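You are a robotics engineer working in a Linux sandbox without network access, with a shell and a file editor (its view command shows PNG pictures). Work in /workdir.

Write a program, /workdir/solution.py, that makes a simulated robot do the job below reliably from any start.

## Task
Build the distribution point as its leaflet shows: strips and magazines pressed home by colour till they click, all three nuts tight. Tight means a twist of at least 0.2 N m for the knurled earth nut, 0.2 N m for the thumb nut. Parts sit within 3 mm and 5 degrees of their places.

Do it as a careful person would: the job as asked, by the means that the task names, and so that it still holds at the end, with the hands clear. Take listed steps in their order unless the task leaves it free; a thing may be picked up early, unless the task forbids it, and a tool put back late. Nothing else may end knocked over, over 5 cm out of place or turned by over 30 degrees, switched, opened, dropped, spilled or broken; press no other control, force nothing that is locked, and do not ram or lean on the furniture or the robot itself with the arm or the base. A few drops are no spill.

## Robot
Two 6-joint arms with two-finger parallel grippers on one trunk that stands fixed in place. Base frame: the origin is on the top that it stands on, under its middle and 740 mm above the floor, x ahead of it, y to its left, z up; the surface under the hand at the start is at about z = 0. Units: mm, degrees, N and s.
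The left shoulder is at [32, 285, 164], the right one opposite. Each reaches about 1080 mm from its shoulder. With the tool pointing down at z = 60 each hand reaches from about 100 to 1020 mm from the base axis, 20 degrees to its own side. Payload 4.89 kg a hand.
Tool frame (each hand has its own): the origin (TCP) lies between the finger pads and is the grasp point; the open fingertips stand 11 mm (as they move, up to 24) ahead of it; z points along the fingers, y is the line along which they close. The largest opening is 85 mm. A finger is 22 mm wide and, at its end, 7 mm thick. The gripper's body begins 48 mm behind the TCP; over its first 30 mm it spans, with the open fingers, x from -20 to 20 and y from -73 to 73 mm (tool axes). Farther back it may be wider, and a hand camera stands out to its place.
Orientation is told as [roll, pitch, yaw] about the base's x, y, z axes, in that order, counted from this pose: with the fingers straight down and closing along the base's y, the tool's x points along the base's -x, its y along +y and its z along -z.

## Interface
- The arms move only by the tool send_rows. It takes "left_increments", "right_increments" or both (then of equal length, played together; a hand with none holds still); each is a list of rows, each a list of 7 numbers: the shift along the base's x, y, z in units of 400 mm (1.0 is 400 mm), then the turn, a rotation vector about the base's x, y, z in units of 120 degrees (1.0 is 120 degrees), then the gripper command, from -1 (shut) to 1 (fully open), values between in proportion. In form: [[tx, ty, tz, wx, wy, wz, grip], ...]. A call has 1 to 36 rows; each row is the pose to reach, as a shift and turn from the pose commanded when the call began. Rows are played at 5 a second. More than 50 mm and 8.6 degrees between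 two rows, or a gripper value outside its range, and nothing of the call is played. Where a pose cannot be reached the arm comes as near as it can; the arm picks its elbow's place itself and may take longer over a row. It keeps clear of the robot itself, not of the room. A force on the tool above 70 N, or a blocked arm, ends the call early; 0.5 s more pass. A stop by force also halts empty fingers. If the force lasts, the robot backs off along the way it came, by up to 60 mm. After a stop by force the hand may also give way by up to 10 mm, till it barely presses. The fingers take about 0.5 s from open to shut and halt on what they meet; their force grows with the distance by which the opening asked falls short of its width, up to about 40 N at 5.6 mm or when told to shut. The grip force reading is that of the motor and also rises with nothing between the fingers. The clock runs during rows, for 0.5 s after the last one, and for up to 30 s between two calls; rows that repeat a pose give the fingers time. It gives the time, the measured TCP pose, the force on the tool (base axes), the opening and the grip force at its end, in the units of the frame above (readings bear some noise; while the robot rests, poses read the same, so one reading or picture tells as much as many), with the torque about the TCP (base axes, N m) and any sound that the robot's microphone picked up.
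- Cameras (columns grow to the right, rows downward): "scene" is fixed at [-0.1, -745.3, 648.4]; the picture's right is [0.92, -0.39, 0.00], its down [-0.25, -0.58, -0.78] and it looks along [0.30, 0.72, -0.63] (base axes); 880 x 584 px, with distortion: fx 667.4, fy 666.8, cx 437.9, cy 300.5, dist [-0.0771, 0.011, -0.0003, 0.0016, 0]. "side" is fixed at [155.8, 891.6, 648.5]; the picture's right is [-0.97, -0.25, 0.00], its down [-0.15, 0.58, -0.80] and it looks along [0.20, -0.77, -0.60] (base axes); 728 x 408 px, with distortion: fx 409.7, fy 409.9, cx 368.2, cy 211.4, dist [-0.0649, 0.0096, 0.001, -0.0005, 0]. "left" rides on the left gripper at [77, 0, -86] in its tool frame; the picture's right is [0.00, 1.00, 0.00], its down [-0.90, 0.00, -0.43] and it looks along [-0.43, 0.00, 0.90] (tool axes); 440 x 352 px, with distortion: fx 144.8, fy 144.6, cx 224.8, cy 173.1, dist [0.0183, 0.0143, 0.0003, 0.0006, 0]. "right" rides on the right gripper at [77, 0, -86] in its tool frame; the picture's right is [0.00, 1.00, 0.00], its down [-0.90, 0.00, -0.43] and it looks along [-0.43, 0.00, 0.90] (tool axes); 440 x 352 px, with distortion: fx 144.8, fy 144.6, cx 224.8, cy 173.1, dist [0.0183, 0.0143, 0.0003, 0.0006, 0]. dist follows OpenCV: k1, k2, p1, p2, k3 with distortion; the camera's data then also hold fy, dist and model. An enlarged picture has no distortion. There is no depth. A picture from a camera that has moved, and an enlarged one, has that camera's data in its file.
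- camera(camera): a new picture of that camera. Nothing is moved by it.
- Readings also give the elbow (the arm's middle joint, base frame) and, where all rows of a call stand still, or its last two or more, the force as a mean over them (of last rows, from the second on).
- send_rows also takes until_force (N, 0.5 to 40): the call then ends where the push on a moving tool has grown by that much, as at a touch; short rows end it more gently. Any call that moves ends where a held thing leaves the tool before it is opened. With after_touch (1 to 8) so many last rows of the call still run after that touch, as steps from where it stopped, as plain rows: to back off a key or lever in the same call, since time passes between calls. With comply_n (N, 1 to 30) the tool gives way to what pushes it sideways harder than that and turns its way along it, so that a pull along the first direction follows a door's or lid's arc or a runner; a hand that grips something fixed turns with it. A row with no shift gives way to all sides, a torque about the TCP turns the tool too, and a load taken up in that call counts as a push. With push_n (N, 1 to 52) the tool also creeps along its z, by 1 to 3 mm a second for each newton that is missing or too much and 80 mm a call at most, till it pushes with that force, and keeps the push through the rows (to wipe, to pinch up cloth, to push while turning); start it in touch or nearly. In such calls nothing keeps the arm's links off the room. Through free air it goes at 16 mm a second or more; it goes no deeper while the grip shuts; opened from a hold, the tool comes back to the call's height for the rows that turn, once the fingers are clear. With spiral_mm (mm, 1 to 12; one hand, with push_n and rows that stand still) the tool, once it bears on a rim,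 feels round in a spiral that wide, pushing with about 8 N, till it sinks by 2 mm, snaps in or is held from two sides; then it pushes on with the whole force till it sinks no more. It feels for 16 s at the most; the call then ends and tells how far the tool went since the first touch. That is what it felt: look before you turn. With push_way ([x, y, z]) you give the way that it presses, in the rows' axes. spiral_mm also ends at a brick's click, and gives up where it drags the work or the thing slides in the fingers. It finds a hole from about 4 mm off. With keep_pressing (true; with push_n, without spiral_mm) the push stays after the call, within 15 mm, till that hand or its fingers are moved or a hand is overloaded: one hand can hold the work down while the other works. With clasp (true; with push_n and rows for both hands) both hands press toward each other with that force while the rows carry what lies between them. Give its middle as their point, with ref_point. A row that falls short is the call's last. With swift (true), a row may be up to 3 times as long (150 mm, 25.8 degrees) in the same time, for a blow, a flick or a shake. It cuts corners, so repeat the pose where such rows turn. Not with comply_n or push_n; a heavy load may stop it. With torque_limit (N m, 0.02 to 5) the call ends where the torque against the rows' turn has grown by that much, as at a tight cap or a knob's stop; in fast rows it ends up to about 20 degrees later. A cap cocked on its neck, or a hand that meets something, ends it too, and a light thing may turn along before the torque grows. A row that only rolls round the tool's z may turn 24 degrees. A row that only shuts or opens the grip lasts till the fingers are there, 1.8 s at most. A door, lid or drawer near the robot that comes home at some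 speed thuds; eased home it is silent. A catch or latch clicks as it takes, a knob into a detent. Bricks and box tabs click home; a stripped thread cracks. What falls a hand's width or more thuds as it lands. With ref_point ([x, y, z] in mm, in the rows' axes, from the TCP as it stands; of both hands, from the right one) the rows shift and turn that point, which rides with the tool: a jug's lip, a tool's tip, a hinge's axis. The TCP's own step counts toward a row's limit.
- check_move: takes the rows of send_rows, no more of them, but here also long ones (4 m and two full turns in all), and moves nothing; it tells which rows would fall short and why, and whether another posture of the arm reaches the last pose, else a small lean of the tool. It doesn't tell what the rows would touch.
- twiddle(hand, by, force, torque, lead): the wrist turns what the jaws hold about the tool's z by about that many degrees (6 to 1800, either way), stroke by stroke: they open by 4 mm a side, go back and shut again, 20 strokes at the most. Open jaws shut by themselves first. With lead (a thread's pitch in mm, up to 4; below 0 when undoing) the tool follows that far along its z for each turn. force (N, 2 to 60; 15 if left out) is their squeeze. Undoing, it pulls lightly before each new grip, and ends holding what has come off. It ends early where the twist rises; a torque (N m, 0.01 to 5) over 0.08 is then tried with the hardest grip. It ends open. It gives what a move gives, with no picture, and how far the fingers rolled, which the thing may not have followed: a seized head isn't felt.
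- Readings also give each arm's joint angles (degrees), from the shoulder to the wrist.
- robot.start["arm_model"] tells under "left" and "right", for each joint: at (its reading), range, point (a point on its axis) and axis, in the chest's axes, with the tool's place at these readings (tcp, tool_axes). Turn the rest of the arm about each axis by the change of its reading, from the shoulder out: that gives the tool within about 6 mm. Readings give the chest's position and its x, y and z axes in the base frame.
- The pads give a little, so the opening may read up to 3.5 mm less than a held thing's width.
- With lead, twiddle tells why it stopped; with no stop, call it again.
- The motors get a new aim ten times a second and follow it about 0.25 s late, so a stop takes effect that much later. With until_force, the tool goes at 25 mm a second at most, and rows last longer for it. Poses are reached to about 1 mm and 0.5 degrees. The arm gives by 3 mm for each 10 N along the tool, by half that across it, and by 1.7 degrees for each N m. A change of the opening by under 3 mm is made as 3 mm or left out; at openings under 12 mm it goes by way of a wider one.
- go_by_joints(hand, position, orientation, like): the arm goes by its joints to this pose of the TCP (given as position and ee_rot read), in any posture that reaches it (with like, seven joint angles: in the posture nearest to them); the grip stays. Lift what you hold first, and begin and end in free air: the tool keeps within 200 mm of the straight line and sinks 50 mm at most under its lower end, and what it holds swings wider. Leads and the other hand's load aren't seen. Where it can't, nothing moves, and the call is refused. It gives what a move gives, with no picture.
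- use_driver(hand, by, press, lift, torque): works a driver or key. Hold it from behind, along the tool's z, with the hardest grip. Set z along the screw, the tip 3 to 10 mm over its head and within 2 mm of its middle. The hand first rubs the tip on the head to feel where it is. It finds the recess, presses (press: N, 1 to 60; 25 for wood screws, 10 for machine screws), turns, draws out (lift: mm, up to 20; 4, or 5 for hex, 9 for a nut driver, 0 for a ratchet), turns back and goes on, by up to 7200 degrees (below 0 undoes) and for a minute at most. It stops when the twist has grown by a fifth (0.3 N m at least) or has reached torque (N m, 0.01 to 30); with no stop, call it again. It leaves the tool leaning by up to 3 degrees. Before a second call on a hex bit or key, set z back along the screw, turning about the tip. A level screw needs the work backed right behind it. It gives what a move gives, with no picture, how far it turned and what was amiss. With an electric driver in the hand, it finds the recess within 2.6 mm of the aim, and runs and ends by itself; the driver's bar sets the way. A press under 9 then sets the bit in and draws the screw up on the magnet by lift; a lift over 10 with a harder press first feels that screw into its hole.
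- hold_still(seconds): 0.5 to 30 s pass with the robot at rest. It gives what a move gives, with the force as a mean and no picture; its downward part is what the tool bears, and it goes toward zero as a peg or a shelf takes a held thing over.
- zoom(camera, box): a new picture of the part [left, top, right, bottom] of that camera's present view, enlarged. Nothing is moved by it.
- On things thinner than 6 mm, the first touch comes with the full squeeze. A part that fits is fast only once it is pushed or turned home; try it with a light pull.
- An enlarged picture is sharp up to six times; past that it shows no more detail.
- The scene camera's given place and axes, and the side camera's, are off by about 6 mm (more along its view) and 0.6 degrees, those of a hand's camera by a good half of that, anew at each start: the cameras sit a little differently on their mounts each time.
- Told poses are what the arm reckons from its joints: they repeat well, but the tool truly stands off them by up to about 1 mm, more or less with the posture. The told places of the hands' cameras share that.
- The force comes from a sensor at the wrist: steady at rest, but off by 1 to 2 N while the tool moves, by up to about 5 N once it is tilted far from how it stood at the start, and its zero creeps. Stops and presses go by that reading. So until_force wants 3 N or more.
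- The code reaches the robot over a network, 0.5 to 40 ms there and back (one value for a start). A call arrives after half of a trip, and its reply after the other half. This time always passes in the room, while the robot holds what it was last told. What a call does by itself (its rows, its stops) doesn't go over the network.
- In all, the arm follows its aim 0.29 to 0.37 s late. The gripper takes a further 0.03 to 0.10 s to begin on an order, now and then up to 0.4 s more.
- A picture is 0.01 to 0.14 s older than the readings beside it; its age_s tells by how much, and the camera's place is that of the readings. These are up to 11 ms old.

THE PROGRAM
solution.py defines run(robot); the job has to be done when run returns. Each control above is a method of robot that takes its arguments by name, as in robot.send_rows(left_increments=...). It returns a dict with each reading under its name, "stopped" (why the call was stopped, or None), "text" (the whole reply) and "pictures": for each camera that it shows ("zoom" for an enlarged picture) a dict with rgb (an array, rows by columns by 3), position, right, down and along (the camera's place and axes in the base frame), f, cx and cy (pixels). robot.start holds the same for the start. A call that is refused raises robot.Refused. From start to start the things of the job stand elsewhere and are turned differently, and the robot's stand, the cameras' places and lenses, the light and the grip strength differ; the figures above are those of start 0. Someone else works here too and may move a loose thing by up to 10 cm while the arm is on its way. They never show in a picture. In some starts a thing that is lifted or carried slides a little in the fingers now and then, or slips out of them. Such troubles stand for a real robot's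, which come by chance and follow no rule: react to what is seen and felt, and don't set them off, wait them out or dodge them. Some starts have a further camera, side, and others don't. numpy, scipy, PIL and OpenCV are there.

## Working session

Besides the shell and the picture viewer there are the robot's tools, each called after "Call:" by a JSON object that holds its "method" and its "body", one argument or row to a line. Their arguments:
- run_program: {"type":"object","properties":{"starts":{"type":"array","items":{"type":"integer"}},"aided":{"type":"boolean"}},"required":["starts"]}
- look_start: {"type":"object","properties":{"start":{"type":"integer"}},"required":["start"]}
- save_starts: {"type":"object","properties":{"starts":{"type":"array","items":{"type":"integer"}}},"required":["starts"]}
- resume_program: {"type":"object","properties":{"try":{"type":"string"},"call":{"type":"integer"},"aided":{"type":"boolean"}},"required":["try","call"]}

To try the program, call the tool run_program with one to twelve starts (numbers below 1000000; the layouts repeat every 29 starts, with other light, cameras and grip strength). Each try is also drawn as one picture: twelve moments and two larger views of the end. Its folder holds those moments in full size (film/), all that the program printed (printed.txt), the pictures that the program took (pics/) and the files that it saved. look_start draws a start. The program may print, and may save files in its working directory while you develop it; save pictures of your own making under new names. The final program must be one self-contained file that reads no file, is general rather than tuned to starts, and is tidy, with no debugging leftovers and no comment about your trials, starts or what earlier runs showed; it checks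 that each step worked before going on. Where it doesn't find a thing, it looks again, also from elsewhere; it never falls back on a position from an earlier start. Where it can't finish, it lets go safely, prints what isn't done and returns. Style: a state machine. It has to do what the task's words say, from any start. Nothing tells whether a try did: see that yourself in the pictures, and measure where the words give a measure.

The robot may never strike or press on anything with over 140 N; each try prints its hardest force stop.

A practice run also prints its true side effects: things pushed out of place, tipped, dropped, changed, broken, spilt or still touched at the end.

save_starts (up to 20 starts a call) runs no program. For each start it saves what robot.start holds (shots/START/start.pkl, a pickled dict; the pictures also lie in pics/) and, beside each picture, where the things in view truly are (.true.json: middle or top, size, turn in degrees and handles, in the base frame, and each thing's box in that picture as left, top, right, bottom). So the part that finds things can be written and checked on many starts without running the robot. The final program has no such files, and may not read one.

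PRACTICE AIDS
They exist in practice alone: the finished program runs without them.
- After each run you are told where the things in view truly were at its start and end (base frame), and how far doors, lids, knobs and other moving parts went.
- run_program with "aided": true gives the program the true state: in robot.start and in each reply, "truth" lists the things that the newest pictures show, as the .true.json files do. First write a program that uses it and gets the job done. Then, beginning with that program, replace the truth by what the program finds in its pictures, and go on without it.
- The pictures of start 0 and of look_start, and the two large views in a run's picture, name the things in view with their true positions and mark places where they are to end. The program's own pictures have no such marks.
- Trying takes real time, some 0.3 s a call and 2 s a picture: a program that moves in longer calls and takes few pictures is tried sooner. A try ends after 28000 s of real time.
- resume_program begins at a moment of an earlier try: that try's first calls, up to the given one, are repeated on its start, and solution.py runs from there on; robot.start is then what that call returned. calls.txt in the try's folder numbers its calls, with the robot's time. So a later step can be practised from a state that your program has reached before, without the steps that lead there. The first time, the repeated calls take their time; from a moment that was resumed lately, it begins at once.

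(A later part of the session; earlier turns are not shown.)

View /workdir/runs/022_start27/film.png

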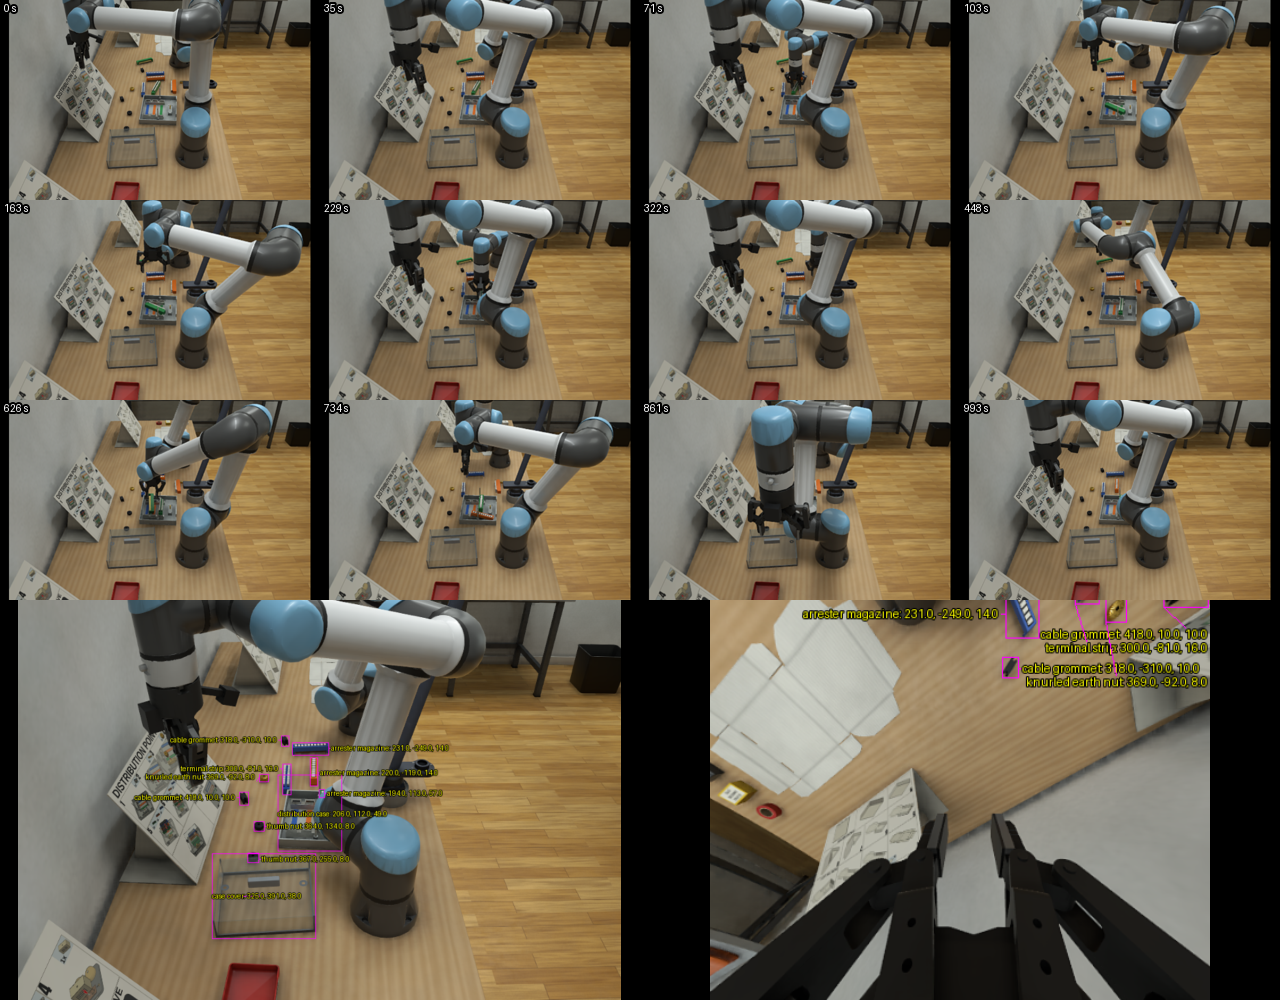

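```bash
cd /workdir; wc -l dev/[a-g]_*.py dev/x_*.py
```

```text
   239 dev/a_geom.py
   229 dev/b_things.py
   269 dev/c_vision.py
   241 dev/d_arm.py
   401 dev/e_room.py
   244 dev/f_eyes.py
   383 dev/g_job.py
    55 dev/x_common.py
   122 dev/x_dev.py
     7 dev/x_run.py
  2190 total
```

```bash
cd /workdir/dev; cat a_geom.py b_things.py
```

```text
"""Builds the distribution point: earth bar and nut, grommets, strips, magazines, cover and thumb nuts.

The hand cameras are calibrated on the fingers, every thing is measured by fitting its edges to enlarged
pictures, and a state machine takes the parts through find, pick, turn over, fit and check.
Units are mm, degrees, N and s; poses are 4 x 4 matrices in the base frame unless named otherwise.
"""
import collections
import contextlib
import copy
import dataclasses
import functools
import itertools
import math
import typing

import cv2
import numpy as np
from scipy.spatial.transform import Rotation

# ---------------------------------------------------------------------------------------------- geometry

X, Y, Z = np.eye(3)


def pose(rot=None, at=(0, 0, 0)):
    out = np.eye(4)
    if rot is not None:
        out[:3, :3] = rot
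    out[:3, 3] = at
    return out


def shift(x=0.0, y=0.0, z=0.0):
    return pose(at=(x, y, z))


def rotvec_matrix(radians):
    return cv2.Rodrigues(np.asarray(radians, float))[0]


def turn(axis, degrees):
    return pose(rotvec_matrix(np.asarray(axis, float) * math.radians(degrees)))


def inv(p):
    return pose(p[:3, :3].T, -p[:3, :3].T @ p[:3, 3])


def apply(p, points):
    return np.asarray(points, float) @ p[:3, :3].T + p[:3, 3]


def unit(v):
    return v / np.maximum(np.linalg.norm(v, axis=-1, keepdims=True), 1e-12)


def rotvec_of(p):
    """The turn of a pose as a rotation vector in degrees."""
    return Rotation.from_matrix(p[:3, :3]).as_rotvec(degrees=True)


def from_twist(twist):
    """A pose from a shift and a rotation vector in degrees."""
    return pose(rotvec_matrix(np.radians(twist[3:])), twist[:3])


def to_twist(p):
    return np.concatenate([p[:3, 3], rotvec_of(p)])


def gap(a, b):
    """Distance and angle between two poses."""
    d = to_twist(inv(a) @ b)
    return np.linalg.norm(d[:3]), np.linalg.norm(d[3:])


def nearest_axis(direction):
    return np.sign(direction) * (np.arange(3) == np.abs(direction).argmax())


def heading(p):
    return math.degrees(math.atan2(p[1, 0], p[0, 0]))


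def on_table(x, y, yaw):
    return shift(x, y) @ turn(Z, yaw)


def wrap(degrees):
    return (degrees + 180.0) % 360.0 - 180.0


def lattice(*axes):
    return np.stack(np.meshgrid(*axes, indexing="ij"), -1)


def ramp(values, low, high):
    return np.clip((values - low) / (high - low), 0, 1)


class Solid:
    """A rigid thing made of boxes and upright cylinders, with the edges that a picture of it shows."""

    def __init__(self, boxes=(), cylinders=(), rings=(), lines=(), spacing=2.0):
        # boxes: (x0, x1, y0, y1, z0, z1, colour); cylinders: (x, y, radius, z0, z1, colour)
        # rings: (x, y, z, radius) and lines: (start, end) are further edges; a colour ending in "~" shows none
        self.pieces = list(boxes), list(cylinders), list(rings)
        spans = np.array([b[:6] for b in boxes], float).reshape(-1, 3, 2)
        self.low, self.high = spans.min(2), spans.max(2)
        self.cylinders = np.array([c[:5] for c in cylinders], float).reshape(-1, 5)
        self.colours = [b[6] for b in boxes] + [c[5] for c in cylinders]
        self.spacing = spacing
        c = self.cylinders
        self.all_low = np.vstack([self.low, np.c_[c[:, :2] - c[:, 2:3], c[:, 3]]])
        self.all_high = np.vstack([self.high, np.c_[c[:, :2] + c[:, 2:3], c[:, 4]]])
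        self.bounds = np.array([self.all_low.min(0), self.all_high.max(0)])
        self.corners = np.array(list(itertools.product(*self.bounds.T)))
        edges = [*self._box_edges(), *self._round_edges(rings), *self._line_edges(lines)]
        edges = np.vstack(edges) if edges else np.zeros((0, 9))
        self.points, self.tangents, self.outward = edges[:, :3], edges[:, 3:6], edges[:, 6:]

    def piece_at(self, points):
        """The index of the last piece that holds each point, or -1."""
        p = points[:, None]
        c = self.cylinders
        in_box = ((p > self.low) & (p < self.high)).all(2)
        in_cylinder = (np.hypot(p[..., 0] - c[:, 0], p[..., 1] - c[:, 1]) < c[:, 2]) \
            & (p[..., 2] > c[:, 3]) & (p[..., 2] < c[:, 4])
        inside = np.hstack([in_box, in_cylinder])
        return np.where(inside.any(1), inside.shape[1] - 1 - inside[:, ::-1].argmax(1), -1)

    def _true_edges(self, points, tangents, first, second):
        """Keeps the points where the surface bends or changes its colour."""
        offsets = np.array([a * first + b * second for a, b in ((1, 1), (1, -1), (-1, -1), (-1, 1))])
        pieces = np.array([self.piece_at(points + 0.03 * o) for o in offsets])
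        names = np.array(self.colours + [""])[pieces]
        filled = pieces >= 0
        kinds = np.array([len(set(n) - {""}) for n in names.T])
        count = filled.sum(0)
        keep = ((count == 1) | (count == 3) | ((count == 2) & (kinds == 2))) & ~np.char.endswith(names, "~").any(0)
        outward = unit((offsets * ~filled[..., None]).sum(0))
        return np.hstack([points, tangents, outward])[keep]

    def _box_edges(self):
        for low, high in zip(self.low, self.high):
            for axis in range(3):
                length = high[axis] - low[axis]
                if length < 2.5:
                    continue
                count = max(1, int(length / self.spacing))
                u, v = (axis + 1) % 3, (axis + 2) % 3
                for a, b in itertools.product((low[u], high[u]), (low[v], high[v])):
                    points = np.zeros((count, 3))
                    points[:, axis] = low[axis] + (np.arange(count) + 0.5) * length / count
                    points[:, u], points[:, v] = a, b
                    along, first, second = (np.tile(np.eye(3)[k], (count, 1)) for k in (axis, u, v))
                    yield self._true_edges(points, along, first, second)

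    def _round_edges(self, rings):
        circles = [(x, y, z, r, False) for x, y, r, z0, z1 in self.cylinders for z in (z0, z1)]
        for x, y, z, radius, drawn in circles + [(*ring, True) for ring in rings]:
            count = max(16, int(2 * math.pi * radius / self.spacing))
            angle = np.arange(count) * 2 * math.pi / count
            radial = np.c_[np.cos(angle), np.sin(angle), np.zeros(count)]
            points, tangents, up = (x, y, z) + radius * radial, np.cross(Z, radial), np.tile(Z, (count, 1))
            yield np.hstack([points, tangents, up]) if drawn else self._true_edges(points, tangents, radial, up)

    @staticmethod
    def _line_edges(lines, count=12):
        for start, end in np.array(lines, float):
            points = np.linspace(start, end, count)
            yield np.hstack([points, np.tile(unit(end - start), (count, 1)), np.zeros((count, 3))])

    def joined(self, other, x, y, z):
        """This solid with the other one set into it at that place."""
        (boxes, cylinders, rings), (more_boxes, more_cylinders, more_rings) = self.pieces, other.pieces
        return Solid(boxes + [(*np.add(b[:6], (x, x, y, y, z, z)), b[6]) for b in more_boxes],
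                     cylinders + [(*np.add(c[:5], (x, y, 0, z, z)), c[5]) for c in more_cylinders],
                     rings + [np.add(ring, (x, y, z, 0)) for ring in more_rings], spacing=self.spacing)

    def with_edges(self, points, tangents):
        """The same shape with no other edges than these."""
        twin = copy.copy(self)
        twin.points, twin.tangents, twin.outward, twin.spacing = points, tangents, 0 * points, math.inf
        return twin

    def edges_from(self, eye):
        """Edge points, their tangents and outward directions, with the outlines of cylinders seen from the eye."""
        points, tangents, outward = [self.points], [self.tangents], [self.outward]
        for (x, y, radius, z0, z1), colour in zip(self.cylinders, self.colours[len(self.low):]):
            count = int((z1 - z0) / self.spacing)
            distance = math.hypot(eye[0] - x, eye[1] - y)
            if count < 2 or distance < 1.5 * radius or colour.endswith("~"):
                continue
            for sign in (1, -1):
                angle = math.atan2(eye[1] - y, eye[0] - x) + sign * math.acos(radius / distance)
                radial = np.array([math.cos(angle), math.sin(angle), 0.0])
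                heights = z0 + (np.arange(count) + 0.5) * (z1 - z0) / count
                points.append((x, y, 0) + radius * radial + heights[:, None] * Z)
                tangents.append(np.tile(Z, (count, 1)))
                outward.append(np.tile(radial, (count, 1)))
        return np.vstack(points), np.vstack(tangents), np.vstack(outward)

    def first_hit(self, starts, ends, margin=0.0):
        """For each segment the piece that it meets first (or -1), and how far along it that is."""
        starts, ends = np.broadcast_arrays(starts, ends)
        way = ends - starts
        way = np.where(np.abs(way) < 1e-9, 1e-9, way)
        a = (self.all_low - margin - starts[:, None]) / way[:, None]
        b = (self.all_high + margin - starts[:, None]) / way[:, None]
        enter, leave = np.minimum(a, b).max(2), np.maximum(a, b).min(2)
        if len(self.cylinders):
            offset = starts[:, None, :2] - self.cylinders[:, :2]
            square = (way[:, :2] ** 2).sum(1)[:, None]
            middle = -(offset * way[:, None, :2]).sum(2) / square
            spread = middle ** 2 - ((offset ** 2).sum(2) - (self.cylinders[:, 2] + margin) ** 2) / square
            half = np.where(spread > 0, np.sqrt(np.abs(spread)), -1e9)
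            n = len(self.low)
            enter[:, n:] = np.maximum(enter[:, n:], middle - half)
            leave[:, n:] = np.minimum(leave[:, n:], middle + half)
        enter = np.where((enter < leave) & (leave > 0) & (enter < 1), enter, np.inf)
        depth = enter.min(1)
        return np.where(np.isfinite(depth), enter.argmin(1), -1), depth

    def distance(self, points):
        """How far each point is from the pieces' bounding boxes (below 0 inside)."""
        d = np.maximum(self.all_low - points[:, None], points[:, None] - self.all_high)
        return (np.linalg.norm(np.maximum(d, 0), axis=2) + np.minimum(d.max(2), 0)).min(1)


def mirrored(boxes, x=False, y=False):
    """The boxes together with their mirror images."""
    boxes = list(boxes)
    if x:
        boxes += [(-b[1], -b[0], *b[2:]) for b in boxes]
    if y:
        boxes += [(b[0], b[1], -b[3], -b[2], *b[4:]) for b in boxes]
    return boxes


# ------------------------------------------------------------------------------------------------ things
# Each thing's frame has its origin under its middle as it stands upright, x along its length.

ROW_Y = {"green": -12.0, "orange": 26.0, "blue": 64.0}     # the strips' rows across the case
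STUD_Y, POST_X, SLOT_X = -60.0, 87.0, 65.0
WALL_TOP, STUD_TOP, POST_TOP, COVER_TOP = 31.0, 45.0, 98.0, 54.0
DETOUR = 40.0       # the cost of a grip after which a part has to be set down as it lay
HAND_GAP = 46.0     # between two hands along a part that both hold
HANDLE = (-34.45, 34.45, -6.7, 6.7, COVER_TOP, 74.3)


def case_solid(colour, fine):
    boxes = [(-106, 106, -94, 94, 0, 4.5, "grey"), (-106, 106, 90.1, 94, 0, WALL_TOP, "grey"),
             (-53, 53, -94, -90.1, 0, WALL_TOP, "grey"), (-106, 106, -94, -90.1, 0, 11.1, "grey"),
             (-35.8, 35.8, STUD_Y - 10.3, STUD_Y + 10.3, 1, 20.7, "grey")]
    boxes += mirrored([(102.1, 106, -94, 94, 0, WALL_TOP, "grey"), (77, 106, -94, -90.1, 0, WALL_TOP, "grey"),
                       (52.35, 65.7, -27.8, 80, 1, 20.9, "grey")], x=True)
    boxes += [(-52, 52, y - 7, y + 7, 3, 4.5, stripe) for stripe, y in ROW_Y.items()]
    cylinders = [(0, STUD_Y, 3, 10, STUD_TOP - 1.2, "brass")]
    for x in (POST_X, -POST_X):
        cylinders += [(x, 0, 2.9, 20, POST_TOP - 1.6, "grey"), (x, 0, 6, 1, 29.4, "grey")]
    if fine:
        boxes += mirrored([(52.6, 66.1, y - 13.5, y + 13.5, 19, 29.4, "grey~") for y in ROW_Y.values()], x=True)
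        boxes += mirrored([(24, 34.5, STUD_Y + s * 7, STUD_Y + s * 10.5, 10, 25, "grey~") for s in (1, -1)], x=True)
    return Solid(boxes, cylinders, spacing=3.0)


def strip_solid(colour, fine):
    boxes = [(-62, 62, -10, 10, 0, 19.8, colour)] + mirrored([(-52, 52, 3, 9, 19, 24.6, colour)], y=True)
    return Solid(boxes + mirrored([(-51.3, 51.3, 3, 9, 24.5, 31.4, "white")], y=True), spacing=1.5)


def magazine_solid(colour, fine):
    boxes = [(-57.75, 57.75, -10.95, 10.95, 10.7, 27.4, colour), (-48, 48, -2.6, 2.6, 1.6, 11, "brass"),
             (-46.7, 46.7, -1.5, 1.5, 0.1, 11, "brass")]
    boxes += mirrored([(52.2, 57.75, -10.95, 10.95, 0, 11, colour)], x=True)
    if fine:
        boxes += [(-53, 53, -6.45, 6.45, 27, 27.8, "black")]
        boxes += [(10.4 * i - 50.55, 10.4 * i - 43.05, -5.15, 5.15, 27, 28.5, "white") for i in range(10)]
    else:
        boxes += [(-52, 52, -6, 6, 27, 28, "white")]
    return Solid(boxes, spacing=1.5)


def bar_solid(colour, fine):
    screws = (-30, -21, 21, 30)
    boxes = [(-35.75, 35.75, -6.85, 6.85, 0, 12, colour)] + [(x - 1.5, x + 1.5, -6.9, 6.9, 4.5, 7.5, "black~") for x in screws]
    return Solid(boxes, [(x, 0, 2.95, 11, 12.1, "white") for x in screws], [(0, 0, z, 3.8) for z in (-0.2, 12)], spacing=1.0)


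def grommet_solid(colour, fine):
    boxes = mirrored([(-15.9, 15.9, 2.55, 7.45, 0, 19.2, colour)], y=True) + [(-11.6, 11.6, -4, 4, 0, 19.2, colour)]
    return Solid(boxes, spacing=1.0)


def nut_solid(colour, fine):
    cylinders = [(0, 0, 13, 5.3, 15.4, colour), (0, 0, 8, 0, 6, colour)]
    return Solid(cylinders=cylinders, rings=[(0, 0, z, 3.3) for z in (-0.3, 15.9)], spacing=1.0)


def cover_solid(colour, fine):
    """The cover's opaque parts: its rim, corner posts, handle and the rings round its holes."""
    boxes = mirrored([(102.8, 106.25, -94.25, 94.25, 0, 7.8, colour)], x=True)
    boxes += mirrored([(-106.25, 106.25, 90.8, 94.25, 0, 7.8, colour)], y=True)
    boxes += mirrored([(102.8, 106.25, 90.8, 94.25, 0, COVER_TOP, colour)], x=True, y=True)
    rings = [(x, 0, COVER_TOP + 0.1, r) for x in (POST_X, -POST_X) for r in (3.9, 9.35)]
    return Solid(boxes + [(*HANDLE, colour)], rings=rings, spacing=2.0)


@dataclasses.dataclass(frozen=True)
class Kind:
    """What all things of one kind have in common."""
    name: str
    solid: typing.Callable      # makes its shape from a colour, in fine or in coarse detail
    patch: tuple                # by which it is noticed from above: length, width, height, and breadth of its border
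    rests: tuple = ((0, 0, 1),)     # its own axes that may point up as it lies on the table
    width: float = 0.0          # between the fingers, as it stands upright
    tips: float = 3.0           # how far over its underside the fingertips stay
    entry: float = 0.0          # how far over its seat it first meets the case
    inside: float = 0.0         # how far over its seat it is surely past that rim
    push: float = 10.0          # the force that takes it home
    snaps: bool = False         # it clicks home, and is long enough for two hands


FACES = ((0, 0, 1), (0, 1, 0), (0, -1, 0), (0, 0, -1))
CASE = Kind("case", case_solid, (212, 188, 10, 9))
COVER = Kind("cover", cover_solid, CASE.patch, width=14, tips=59, entry=14, inside=5)
BAR = Kind("bar", bar_solid, (72, 15, 8, 8), FACES, width=14, tips=2, entry=23, inside=2)
NUT = Kind("nut", nut_solid, (24, 24, 9, 12), ((0, 0, 1), (1, 0, 0), (0, 0, -1)), width=26, tips=4, entry=11, inside=8.5)
GROMMET = Kind("grommet", grommet_solid, (32, 17, 11, 9), ((0, 0, 1), (0, 1, 0), (1, 0, 0)), width=15, entry=20, inside=14, push=18)
STRIP = Kind("strip", strip_solid, (120, 24, 16, 12), FACES, width=20, entry=9, inside=4.5, push=32, snaps=True)
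MAGAZINE = Kind("magazine", magazine_solid, STRIP.patch, FACES, width=22, tips=6, entry=11, inside=5, push=32, snaps=True)


class Thing:
    """A thing of the job: its shape, its seat in the case, and where it is believed to be.

    A hold is its pose in the frame of the tool that has it; a grip is the tool's pose in its frame.
    """

    def __init__(self, name, kind, colour, seat=(0, 0, 0)):
        self.name, self.kind, self.colour, self.seat = name, kind, colour, shift(*seat)
        self.solid, self.sketch = kind.solid(colour, True), kind.solid(colour, False)
        self.halo = "black" if kind is COVER else colour        # the shade that should not go on round it
        low, high = self.solid.bounds
        self.size, self.middle = high - low, (low + high) / 2
        top = COVER_TOP if kind is COVER else high[2]
        blocks = [(low[0], high[0], low[1], high[1], 0, top, "~")] + [(*HANDLE, "~")] * (kind is COVER)
        self.block = self.solid if kind is CASE else Solid(blocks)
        hull = lattice(*[np.linspace(a, b, 2 + int((b - a) / 30)) for a, b in zip(low, (*high[:2], top))]).reshape(-1, 3)
        self.hull = np.c_[hull, np.zeros(len(hull))]
        self.rim = np.c_[self.solid.points, np.zeros(len(self.solid.points))][::1 + len(self.solid.points) // 300]
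        self.pose = None        # in the base frame, while it lies loose
        self.score = 0.0        # how well it matched the picture there
        self.last_place = None  # where to look first when it is lost
        self.seated = False     # it sits at its seat, or (a nut) on its thread
        self.tight = False      # a nut has taken the torque
        self.done = False

    def lose(self, at):
        self.pose, self.score, self.last_place = None, 0.0, apply(at, self.middle)[:2]

    def take_in(self, part):
        """From now on the part's edges help to tell where this thing is."""
        self.solid = self.solid.joined(part.solid, *part.seat[:3, 3])
        self.sketch = self.sketch.joined(part.sketch, *part.seat[:3, 3])

    def is_over(self, case, at):
        """Whether with that pose it stands upright in the way into its seat."""
        offset = inv(case @ self.seat) @ at
        lined_up = self.kind is NUT or abs(offset[1, 0]) < 0.05
        return lined_up and offset[2, 2] > 0.99 and np.linalg.norm(offset[:2, 3]) < 2.5 and offset[2, 3] < self.kind.inside

    def resting(self, up):
        """Its pose with the given axis of its own upward and its middle over the origin of the table."""
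        up = np.asarray(up, float)
        along = Z if up[0] else X
        lying = pose(np.array([along, np.cross(up, along), up]))
        return shift(z=abs(up @ self.size) / 2) @ lying @ pose(at=-self.middle)

    def aligned(self, at, axis, direction, middle):
        """The pose after the least turn that lays its axis along the direction, with its middle at that point."""
        turned = Rotation.align_vectors([direction], [at[:3, :3] @ axis])[0].as_matrix() @ at[:3, :3]
        return pose(turned, middle - turned @ self.middle)

    def rolled(self, at, degrees):
        """The pose after a turn about its own length."""
        return at @ pose(at=self.middle) @ turn(X, degrees) @ pose(at=-self.middle)

    def settled(self, at):
        """The nearest pose in which it lies flat on the table."""
        up = nearest_axis(at[2, :3])
        return self.aligned(at, up, Z, (*apply(at, self.middle)[:2], abs(up @ self.size) / 2))

    def lies_flat(self):
        distance, angle = gap(self.pose, self.settled(self.pose))
        return distance < 4 and angle < 5

    def squared(self, hold):
        """The hold once the pads have lined it up between them."""
        if self.kind is NUT:
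            hold = hold @ turn(Z, math.degrees(math.atan2(-hold[1, 0], hold[1, 1])))
        return self.aligned(hold, nearest_axis(hold[1, :3]), Y, apply(hold, self.middle) * (1, 0, 1))

    def width(self, hold):
        """The opening of the fingers in that hold."""
        closing = np.abs(hold[1, :3]).argmax()
        return self.kind.width if closing == 1 or self.kind is NUT else self.size[closing]

    def rest_in(self, hold):
        """Of its axes that can point up when it is set down from that hold, the one nearest to its top."""
        axes = np.vstack([self.kind.rests, np.negative(self.kind.rests)])
        return max(axes, key=lambda axis: min(-hold[2, :3] @ axis, 0.55) + 0.01 * axis[2])

    def can_go_in(self, hold):
        return abs(hold[1, 1]) > 0.8 and -hold[2, 2] > (0.9 if self.kind is NUT else 0.55)

    def grip(self, up, yaw=0.0, along=0.0, lean=0.0, tilt=0.0):
        """A grip from the side of that axis.

        The tool leans about the line along which its fingers close, and tilts across that line.
        """
        tips = (self.kind.tips if up[2] > 0 else 3.0) + np.abs(np.sin(np.radians([lean, tilt]))) @ (11, 19)
        at_tips = inv(self.resting(up)) @ shift(along, 0, tips) @ turn(Z, yaw) @ turn(Y, lean) @ turn(X, tilt) @ TOOL_DOWN
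        return at_tips @ shift(z=-fingertip(self.width(inv(at_tips))))

    def tipping_grip(self, up, new_up, side):
        """A grip that leans halfway between two of its axes, so that it can be set down with either one upward."""
        ahead, closing = -unit(up + new_up), side * np.cross(up, new_up)
        tips = self.middle + sum(axis * (9.3 - abs(axis @ self.size) / 2) for axis in (up, new_up))
        at_tips = pose(np.c_[np.cross(closing, ahead), closing, ahead], tips)
        return at_tips @ shift(z=-fingertip(self.width(inv(at_tips))))

    @functools.cache
    def grips(self, up):
        """(cost, grip) for the ways to pick it up with that axis upward; those that get it no nearer to upright cost most."""
        kind, up, upright = self.kind, np.array(up), up[2] > 0
        yaws, alongs, leans, tilts = (0, 180), (0,), (0, 15, -15, 30, -30, 45, -45)[:7 if upright else 5], (0, 12, -12, 22, -22)
        if kind is NUT:
            yaws, leans = range(0, 360, 30 if up[2] else 180), (0,)
        elif kind is COVER:
            leans, tilts = leans[:5], (0,)
        elif kind is BAR:
            alongs = (0, 10, -10, 24, -24)
        elif kind.snaps:
            alongs = (0, 12, -12, 30, -30, 45, -45) if upright else (8, -8, 23, -23, 38, -38)
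        tilts = [tilt for tilt in tilts if abs(up @ self.size) - 3 - 28 * abs(math.sin(math.radians(tilt))) > 3]
        options = []
        if not upright and not kind.snaps:
            options = [(abs(along) / 3, shift(along) @ turn(Z, spin) @ self.tipping_grip(up, new_up, side))
                       for spin in range(0, 360, 30 if kind is NUT and up[2] else 360) for along in alongs for side in (1, -1)
                       for new_up in ([Z] if up[2] == 0 else [X] if kind is NUT else [Y, -Y])]
        for yaw, along, lean, tilt in itertools.product(yaws, alongs, leans, tilts):
            off_middle = HAND_GAP - abs(along) if kind.snaps and up[1] else abs(along)
            cost = abs(lean) / 3 + abs(tilt) / 1.5 + off_middle / 3 + DETOUR * (not upright and not kind.snaps)
            options.append((cost, self.grip(up, yaw, along, lean, tilt)))
        return options


def make_parts():
    """The parts in the leaflet's order."""
    parts = [Thing("earth bar", BAR, "brass", (0, STUD_Y, 22)), Thing("earth nut", NUT, "brass", (0, STUD_Y, 34))]
    ends = (("first", 1), ("second", -1))
    parts += [Thing(f"{name} grommet", GROMMET, "black", (end * SLOT_X, -92, 12)) for name, end in ends]
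    parts += [Thing(f"{colour} {kind.name}", kind, colour, (0, y, z))
              for kind, z in ((STRIP, 22), (MAGAZINE, 43)) for colour, y in ROW_Y.items()]
    parts += [Thing("cover", COVER, "grey", (0, 0, 32))]
    return parts + [Thing(f"{name} thumb nut", NUT, "black", (end * POST_X, 0, 32 + COVER_TOP)) for name, end in ends]
```

```bash
cd /workdir/dev; cat c_vision.py
```

```text
# ------------------------------------------------------------------------------------------------ vision

SHADES = ("green", "orange", "blue", "brass", "black", "white", "grey", "wood")
CELL = 2.5                      # the pitch of maps of the table


def camera_pose(picture):
    axes = np.c_[picture["right"], picture["down"], picture["along"]]
    return pose(Rotation.from_matrix(axes).as_matrix(), picture["position"])


def sample(image, pixels, smooth=cv2.INTER_LINEAR):
    """The image's values at an (m, n, 2) array of pixels."""
    return cv2.remap(image, np.ascontiguousarray(pixels, np.float32), None, smooth, borderMode=cv2.BORDER_REPLICATE)


def twists_within(reach, step):
    """Twists on a grid that reaches so far to both sides in each of the six directions."""
    counts = np.round(np.divide(reach, step)).astype(int)
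    return lattice(*[np.arange(-n, n + 1) for n in counts]).reshape(-1, 6) * np.asarray(step, float)


def twisted(start, frame, twist):
    """The pose after a twist that is given in the frame's axes and about its origin."""
    return frame @ from_twist(twist) @ inv(frame) @ start


def shades_of(rgb):
    """How much each pixel looks like each of the SHADES, with the table's wood as the reference."""
    red, green, blue = np.log(cv2.GaussianBlur(rgb.astype(np.float32), (0, 0), 0.5) + 10).transpose(2, 0, 1)
    warm, cold, light = red - green, blue - green, (red + green + blue) / 3
    woody = (np.abs(warm - 0.15) < 0.12) & (np.abs(cold + 0.26) < 0.12)
    if woody.mean() > 0.08:
        warm, cold = warm - np.median(warm[woody]) + 0.17, cold - np.median(cold[woody]) - 0.24
        light = light - np.median(light[woody])
    else:
        light = light - np.median(light)
    chroma = np.hypot(warm, cold)
    neutral, dark = ramp(chroma, 0.2, 0.1), ramp(light, -0.5, -0.8)
    return np.array([ramp(np.minimum(-warm, -warm - 1.2 * cold), 0.08, 0.2),
                     ramp(warm, 0.27, 0.38) * ramp(cold, -0.1, -0.2),
                     ramp(cold, 0.12, 0.28),
                     ramp(-cold - 1.4 * warm, 0.07, 0.17) * ramp(warm, -0.08, -0.02),
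                     dark * ramp(chroma, 0.45, 0.35),
                     neutral * ramp(light, -0.3, 0.0),
                     neutral * (1 - dark),
                     ramp(np.hypot(warm - 0.17, cold + 0.24), 0.14, 0.07) * (1 - dark)])


class View:
    """An enlarged picture of a hand camera, and the ways to lay a model over it."""

    def __init__(self, picture, mount):
        self.rgb = picture["rgb"]
        self.size = np.array(self.rgb.shape[1::-1])
        self.f, self.centre = picture["f"], np.array([picture["cx"], picture["cy"]])
        self.pose = camera_pose(picture) @ mount
        self.eye = self.pose[:3, 3]
        self.tone = self.rgb.astype(np.float32)
        grain = np.median(np.abs(self.tone - cv2.GaussianBlur(self.tone, (0, 0), 1.2))[::3, ::3])
        self.tone *= 0.9 / max(grain, 0.9)
        self.shades = shades_of(self.rgb)
        self.free = np.ones(self.rgb.shape[:2], np.uint8)       # pixels that the robot does not fill
        self.screens = []                                       # (solid, pose) of what may stand in the way

    def blank_out(self, balls):
        angle = np.radians(np.arange(0, 360, 30))[:, None]
        for *middle, radius in balls:
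            if apply(inv(self.pose), middle)[2] > radius + 20:
                first = unit(np.cross(middle - self.eye, self.pose[:3, 0]))
                second = unit(np.cross(middle - self.eye, first))
                rim = self.project(middle + (radius + 3) * (first * np.cos(angle) + second * np.sin(angle)))
                cv2.fillConvexPoly(self.free, rim.round().astype(np.int32), 0)

    def project(self, points):
        local = apply(inv(self.pose), points)
        return local[..., :2] / np.maximum(local[..., 2:], 1.0) * self.f + self.centre

    def project_twisted(self, points, frame, twists):
        """Pixels of the points for each of the twists."""
        seen = inv(self.pose) @ frame
        turns = seen[:3, :3] @ Rotation.from_rotvec(twists[:, 3:], degrees=True).as_matrix()
        local = apply(inv(frame), points).astype(np.float32) @ turns.transpose(0, 2, 1).astype(np.float32)
        local += apply(seen, twists[:, :3])[:, None].astype(np.float32)
        return local[..., :2] / local[..., 2:] * np.float32(self.f) + self.centre.astype(np.float32)

    def rays(self, pixels):
        """The lines of sight through the pixels, each as a long vector from the eye."""
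        return 2000 * np.c_[(pixels - self.centre) / self.f, np.ones(len(pixels))] @ self.pose[:3, :3].T

    def scale(self, point):
        """Pixels to a millimetre at this point."""
        return self.f / max(apply(inv(self.pose), point)[2], 1.0)

    def indices(self, pixels):
        """The rows and columns of the nearest pixels."""
        nearest = np.clip(pixels + 0.5, 0, self.size - 1).astype(int)
        return nearest[..., 1], nearest[..., 0]

    def covers(self, pixels, border=0.0):
        inside = ((pixels >= border) & (pixels <= self.size - 1 - border)).all(-1)
        return inside & (self.free[self.indices(pixels)] > 0)

    def shows(self, points, border=0.0):
        """Which points lie in the picture with nothing known in front of them."""
        shown = self.covers(self.project(points), border)
        for solid, at in self.screens:
            shown &= solid.first_hit(apply(inv(at), points), apply(inv(at), self.eye), 1.0)[0] < 0
        return shown

    # colours

    def plan(self, shade, cells):
        """The shade at each of a map's cells, and which of them the picture covers."""
        pixels = self.project(cells)
        return sample(self.shades[SHADES.index(shade)], pixels), self.covers(pixels)

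    def notice(self, shade, patch, count):
        """The likeliest places (score, x, y, yaw) of a patch of this shade with another shade round it."""
        length, width, height, border = patch
        cells = lattice(np.arange(-100, 760, CELL), self.eye[1] + np.arange(-450, 450, CELL), [height])[:, :, 0]
        amount, covered = self.plan(shade, cells)
        amount = (amount * covered).astype(np.float32)
        reach = np.arange(-math.ceil(math.hypot(length, width) / 2 / CELL) - 4, 1) * CELL
        offsets = lattice(*[np.r_[reach, -reach[-2::-1]]] * 2)
        yaws, scores = np.arange(0, 180, 180 if length == width else 7.5), []
        for yaw in yaws:
            beyond = (np.abs(offsets @ turn(Z, yaw)[:2, :2]) - (length / 2, width / 2)).max(2)
            inside, around = ramp(beyond, 1.25, -1.25) * (beyond >= -border), 1.0 * ((beyond > 3) & (beyond < 9))
            scores.append(cv2.filter2D(amount, -1, inside / inside.sum() - around / around.sum()))
        best, places = np.max(scores, 0), []
        while len(places) < count and best.max() > 0.18:
            row, column = np.unravel_index(best.argmax(), best.shape)
            yaw = yaws[np.argmax([score[row, column] for score in scores])]
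            places.append((best[row, column], *cells[row, column, :2], yaw))
            along = (cells[..., :2] - cells[row, column, :2]) @ turn(Z, yaw)[:2, :2]
            best[(np.abs(along) < (0.7 * length, 0.8 * width)).all(2)] = 0
        return places

    def surface(self, solid, at, shade, count=2500):
        """Points of the solid's visible surface and of a halo round it, their shades and weights, and the share shown."""
        corners = self.project(apply(at, solid.corners))
        halo = 4 * self.scale(apply(at, solid.bounds.mean(0)))
        low, high = corners.min(0) - halo, corners.max(0) + halo
        step = math.sqrt(np.prod(high - low) / count)
        pixels = lattice(np.arange(low[0], high[0], step), np.arange(low[1], high[1], step)).reshape(-1, 2)
        rays = self.rays(pixels)
        eye, ends = apply(inv(at), self.eye), apply(inv(at), self.eye + rays)
        near, depth = solid.first_hit(eye, ends, 3.5)
        rays, ends, depth = rays[near >= 0], ends[near >= 0], depth[near >= 0]
        piece, inner = solid.first_hit(eye, ends)
        points = self.eye + rays * np.where(piece >= 0, inner, depth)[:, None]
        shades = np.array([SHADES.index(name.strip("~")) for name in solid.colours + [shade]])[piece]
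        shown = self.shows(points)
        inside = shown & (piece >= 0)
        weights = 1 / np.sqrt(np.bincount(shades[inside], minlength=len(SHADES)) + count / 125)[shades]
        weights *= np.where(piece >= 0, 1.0, -0.7) / max(weights[inside].sum(), math.sqrt(count) / 50)
        return points[shown], shades[shown], weights[shown], inside.sum() / max((piece >= 0).sum(), 1)

    def likeness(self, solid, at, shade):
        """How well the picture's colours fit the solid (1 at best), and the share of it that is in view."""
        points, shades, weights, shown = self.surface(solid, at, shade)
        return self.shades[(shades, *self.indices(self.project(points)))] @ weights, shown

    # edges

    def outline(self, solid, at, border):
        """The solid's visible edge points, and the edges' normals in the picture."""
        eye = apply(inv(at), self.eye)
        points, tangents, outward = solid.edges_from(eye)
        free = solid.first_hit(points + 0.1 * (outward + unit(eye - points)), eye)[0] < 0
        points, ahead = apply(at, points[free]), apply(at, (points + 0.1 * tangents)[free])
        shown = self.shows(points, border)
        return points[shown], unit(self.project(ahead[shown]) - self.project(points[shown]))[:, ::-1] * (1, -1)

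    def nearest_edges(self, pixels, normals, reach):
        """How far along each normal the picture has an edge, and how strong that is."""
        steps = np.arange(-reach - 1, reach + 1.01, 0.5)
        lines = pixels[:, None] + steps[:, None] * normals[:, None]
        along = (normals[:, ::-1] * (1, -1))[:, None]
        profile = sum(sample(self.tone, lines + k * along, cv2.INTER_CUBIC) for k in range(-2, 3)) / 5
        slope = np.linalg.norm(profile[:, 3:] - profile[:, :-3], axis=2) / 1.5
        steps = (steps[3:] + steps[:-3]) / 2
        peaks = (slope[:, 1:-1] > slope[:, :-2]) & (slope[:, 1:-1] >= slope[:, 2:])
        merit = peaks * np.sqrt(slope[:, 1:-1]) * np.exp(-0.5 * (steps[1:-1] / (0.6 * reach)) ** 2)
        best, rows = merit.argmax(1) + 1, np.arange(len(pixels))
        before, top, after = slope[rows, best - 1], slope[rows, best], slope[rows, best + 1]
        offsets = steps[best] + 0.25 * (before - after) / np.minimum(before - 2 * top + after, -1e-6)
        return np.where(peaks.any(1), offsets, reach), np.where(peaks.any(1), top, 0.0)

    def fit(self, solid, start, frame, spread, reach=1.5, twist=(0,) * 6):
        """Fits a pose to the edges within reach (mm); spread is its uncertainty in the frame's six directions.

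        Gives the pose, and the share of the solid's edges that the picture bears out.
        """
        twist, spread, share = np.array(twist, float), np.array(spread, float), 0.0
        scale = self.scale(apply(start, solid.bounds.mean(0)))
        fine = max(1.5, 0.5 * scale)
        for window in [*np.geomspace(max(reach * scale, fine), fine, 4), fine]:
            points, normals = self.outline(solid, twisted(start, frame, twist), window + 3)
            if len(points) < 12:
                return start, 0.0
            offsets, strength = self.nearest_edges(self.project(points), normals, window)
            nudged = self.project_twisted(points, frame, np.vstack([np.zeros(6), 0.1 * np.eye(6)]))
            slopes = ((nudged[1:] - nudged[0]) * normals).sum(2).T / 0.1
            trust = np.clip((strength - 1.5) / 6, 0, 1) * 60 / len(points) / (fine / 5) ** 2
            step = np.zeros(6)
            for width in np.geomspace(window, max(window / 3, fine / 2), 4):
                weights = trust / (1 + ((offsets - slopes @ step) / width) ** 2) ** 2
                step = np.linalg.solve(slopes.T @ (slopes * weights[:, None]) + np.diag(spread ** -2.0),
                                       slopes.T @ (weights * offsets) - twist / spread ** 2)
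            twist += step
            share = np.mean((np.abs(offsets - slopes @ step) < 0.45 * fine) & (strength > 2.5))
        return twisted(start, frame, twist), share

    def edge_field(self):
        """The direction of the edge at each pixel, as a vector at the doubled angle."""
        soft = cv2.GaussianBlur(self.tone, (0, 0), 0.9)
        across, down = (cv2.Sobel(soft, cv2.CV_32F, *order) / 8 for order in ((1, 0), (0, 1)))
        tensor = np.dstack([(across ** 2 - down ** 2).sum(2), (2 * across * down).sum(2)])
        return tensor / (np.linalg.norm(tensor, axis=2, keepdims=True) + 16)

    def trace(self, solid, at):
        """A copy of the solid that has the edges which this picture shows on it."""
        grid = lattice(*[np.arange(4.0, n - 4, 3) for n in self.size]).reshape(-1, 2)
        eye = apply(inv(at), self.eye)
        grid = grid[solid.first_hit(eye, apply(inv(at), self.eye + self.rays(grid)), 1.0)[0] >= 0]
        field = self.edge_field[self.indices(grid)]
        angle = np.arctan2(field[:, 1], field[:, 0]) / 2
        normals = np.c_[np.cos(angle), np.sin(angle)]
        offsets, strength = self.nearest_edges(grid, normals, 1.5)
        pixels = grid + offsets[:, None] * normals
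        rays, beside = (self.rays(p) for p in (pixels, pixels + normals[:, ::-1] * (1, -1)))
        depth = solid.first_hit(eye, apply(inv(at), self.eye + rays), 0.4)[1]
        clear = np.isfinite(depth) & (strength > 4) & (np.linalg.norm(field, axis=1) > 0.35)
        points = self.eye + rays[clear] * depth[clear, None]
        shown = self.shows(points)
        return solid.with_edges(apply(inv(at), points[shown]), unit(beside - rays)[clear][shown] @ at[:3, :3])

    def search(self, solid, start, frame, spread, reach, step, shade=None, tries=3):
        """Like fit, but begins at the most promising twists within reach; a shade lets the colours count too.

        Gives the pose and how well it fits (1 at best).
        """
        twists, coarse = twists_within(reach, step), max(step[:2])
        blur = max(0.8, 0.4 * coarse * self.scale(apply(start, solid.bounds.mean(0))))
        field = cv2.GaussianBlur(self.edge_field, (0, 0), blur)
        scores = np.full(len(twists), -1.0)
        for turned in np.unique(twists[:, 3:], axis=0):
            members, middle = (twists[:, 3:] == turned).all(1), np.r_[0, 0, 0, turned]
            at, shifts = twisted(start, frame, middle), twists[members] - middle
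            points, normals = self.outline(solid, at, 2)
            if len(points) < 12:
                continue
            keep = slice(None, None, 1 + len(points) // 250)
            wanted = np.c_[normals[keep, 0] ** 2 - normals[keep, 1] ** 2, 2 * normals[keep, 0] * normals[keep, 1]]
            scores[members] = (sample(field, self.project_twisted(points[keep], frame, shifts)) * wanted).sum(2).mean(1)
            if shade:
                points, shades, weights, _ = self.surface(solid, at, shade, 500)
                scores[members] += self.shades[(shades, *self.indices(self.project_twisted(points, frame, shifts)))] @ weights
        results = []
        for _ in range(min(tries, len(twists))):
            best = twists[scores.argmax()]
            at, share = self.fit(solid, start, frame, spread, coarse, best)
            results.append((at, (share + self.likeness(solid, at, shade)[0]) / 2 if shade else share))
            scores[(np.abs(twists - best) < 1.5 * np.array(step)).all(1)] = -2
        return max(results, key=lambda result: result[1])
```

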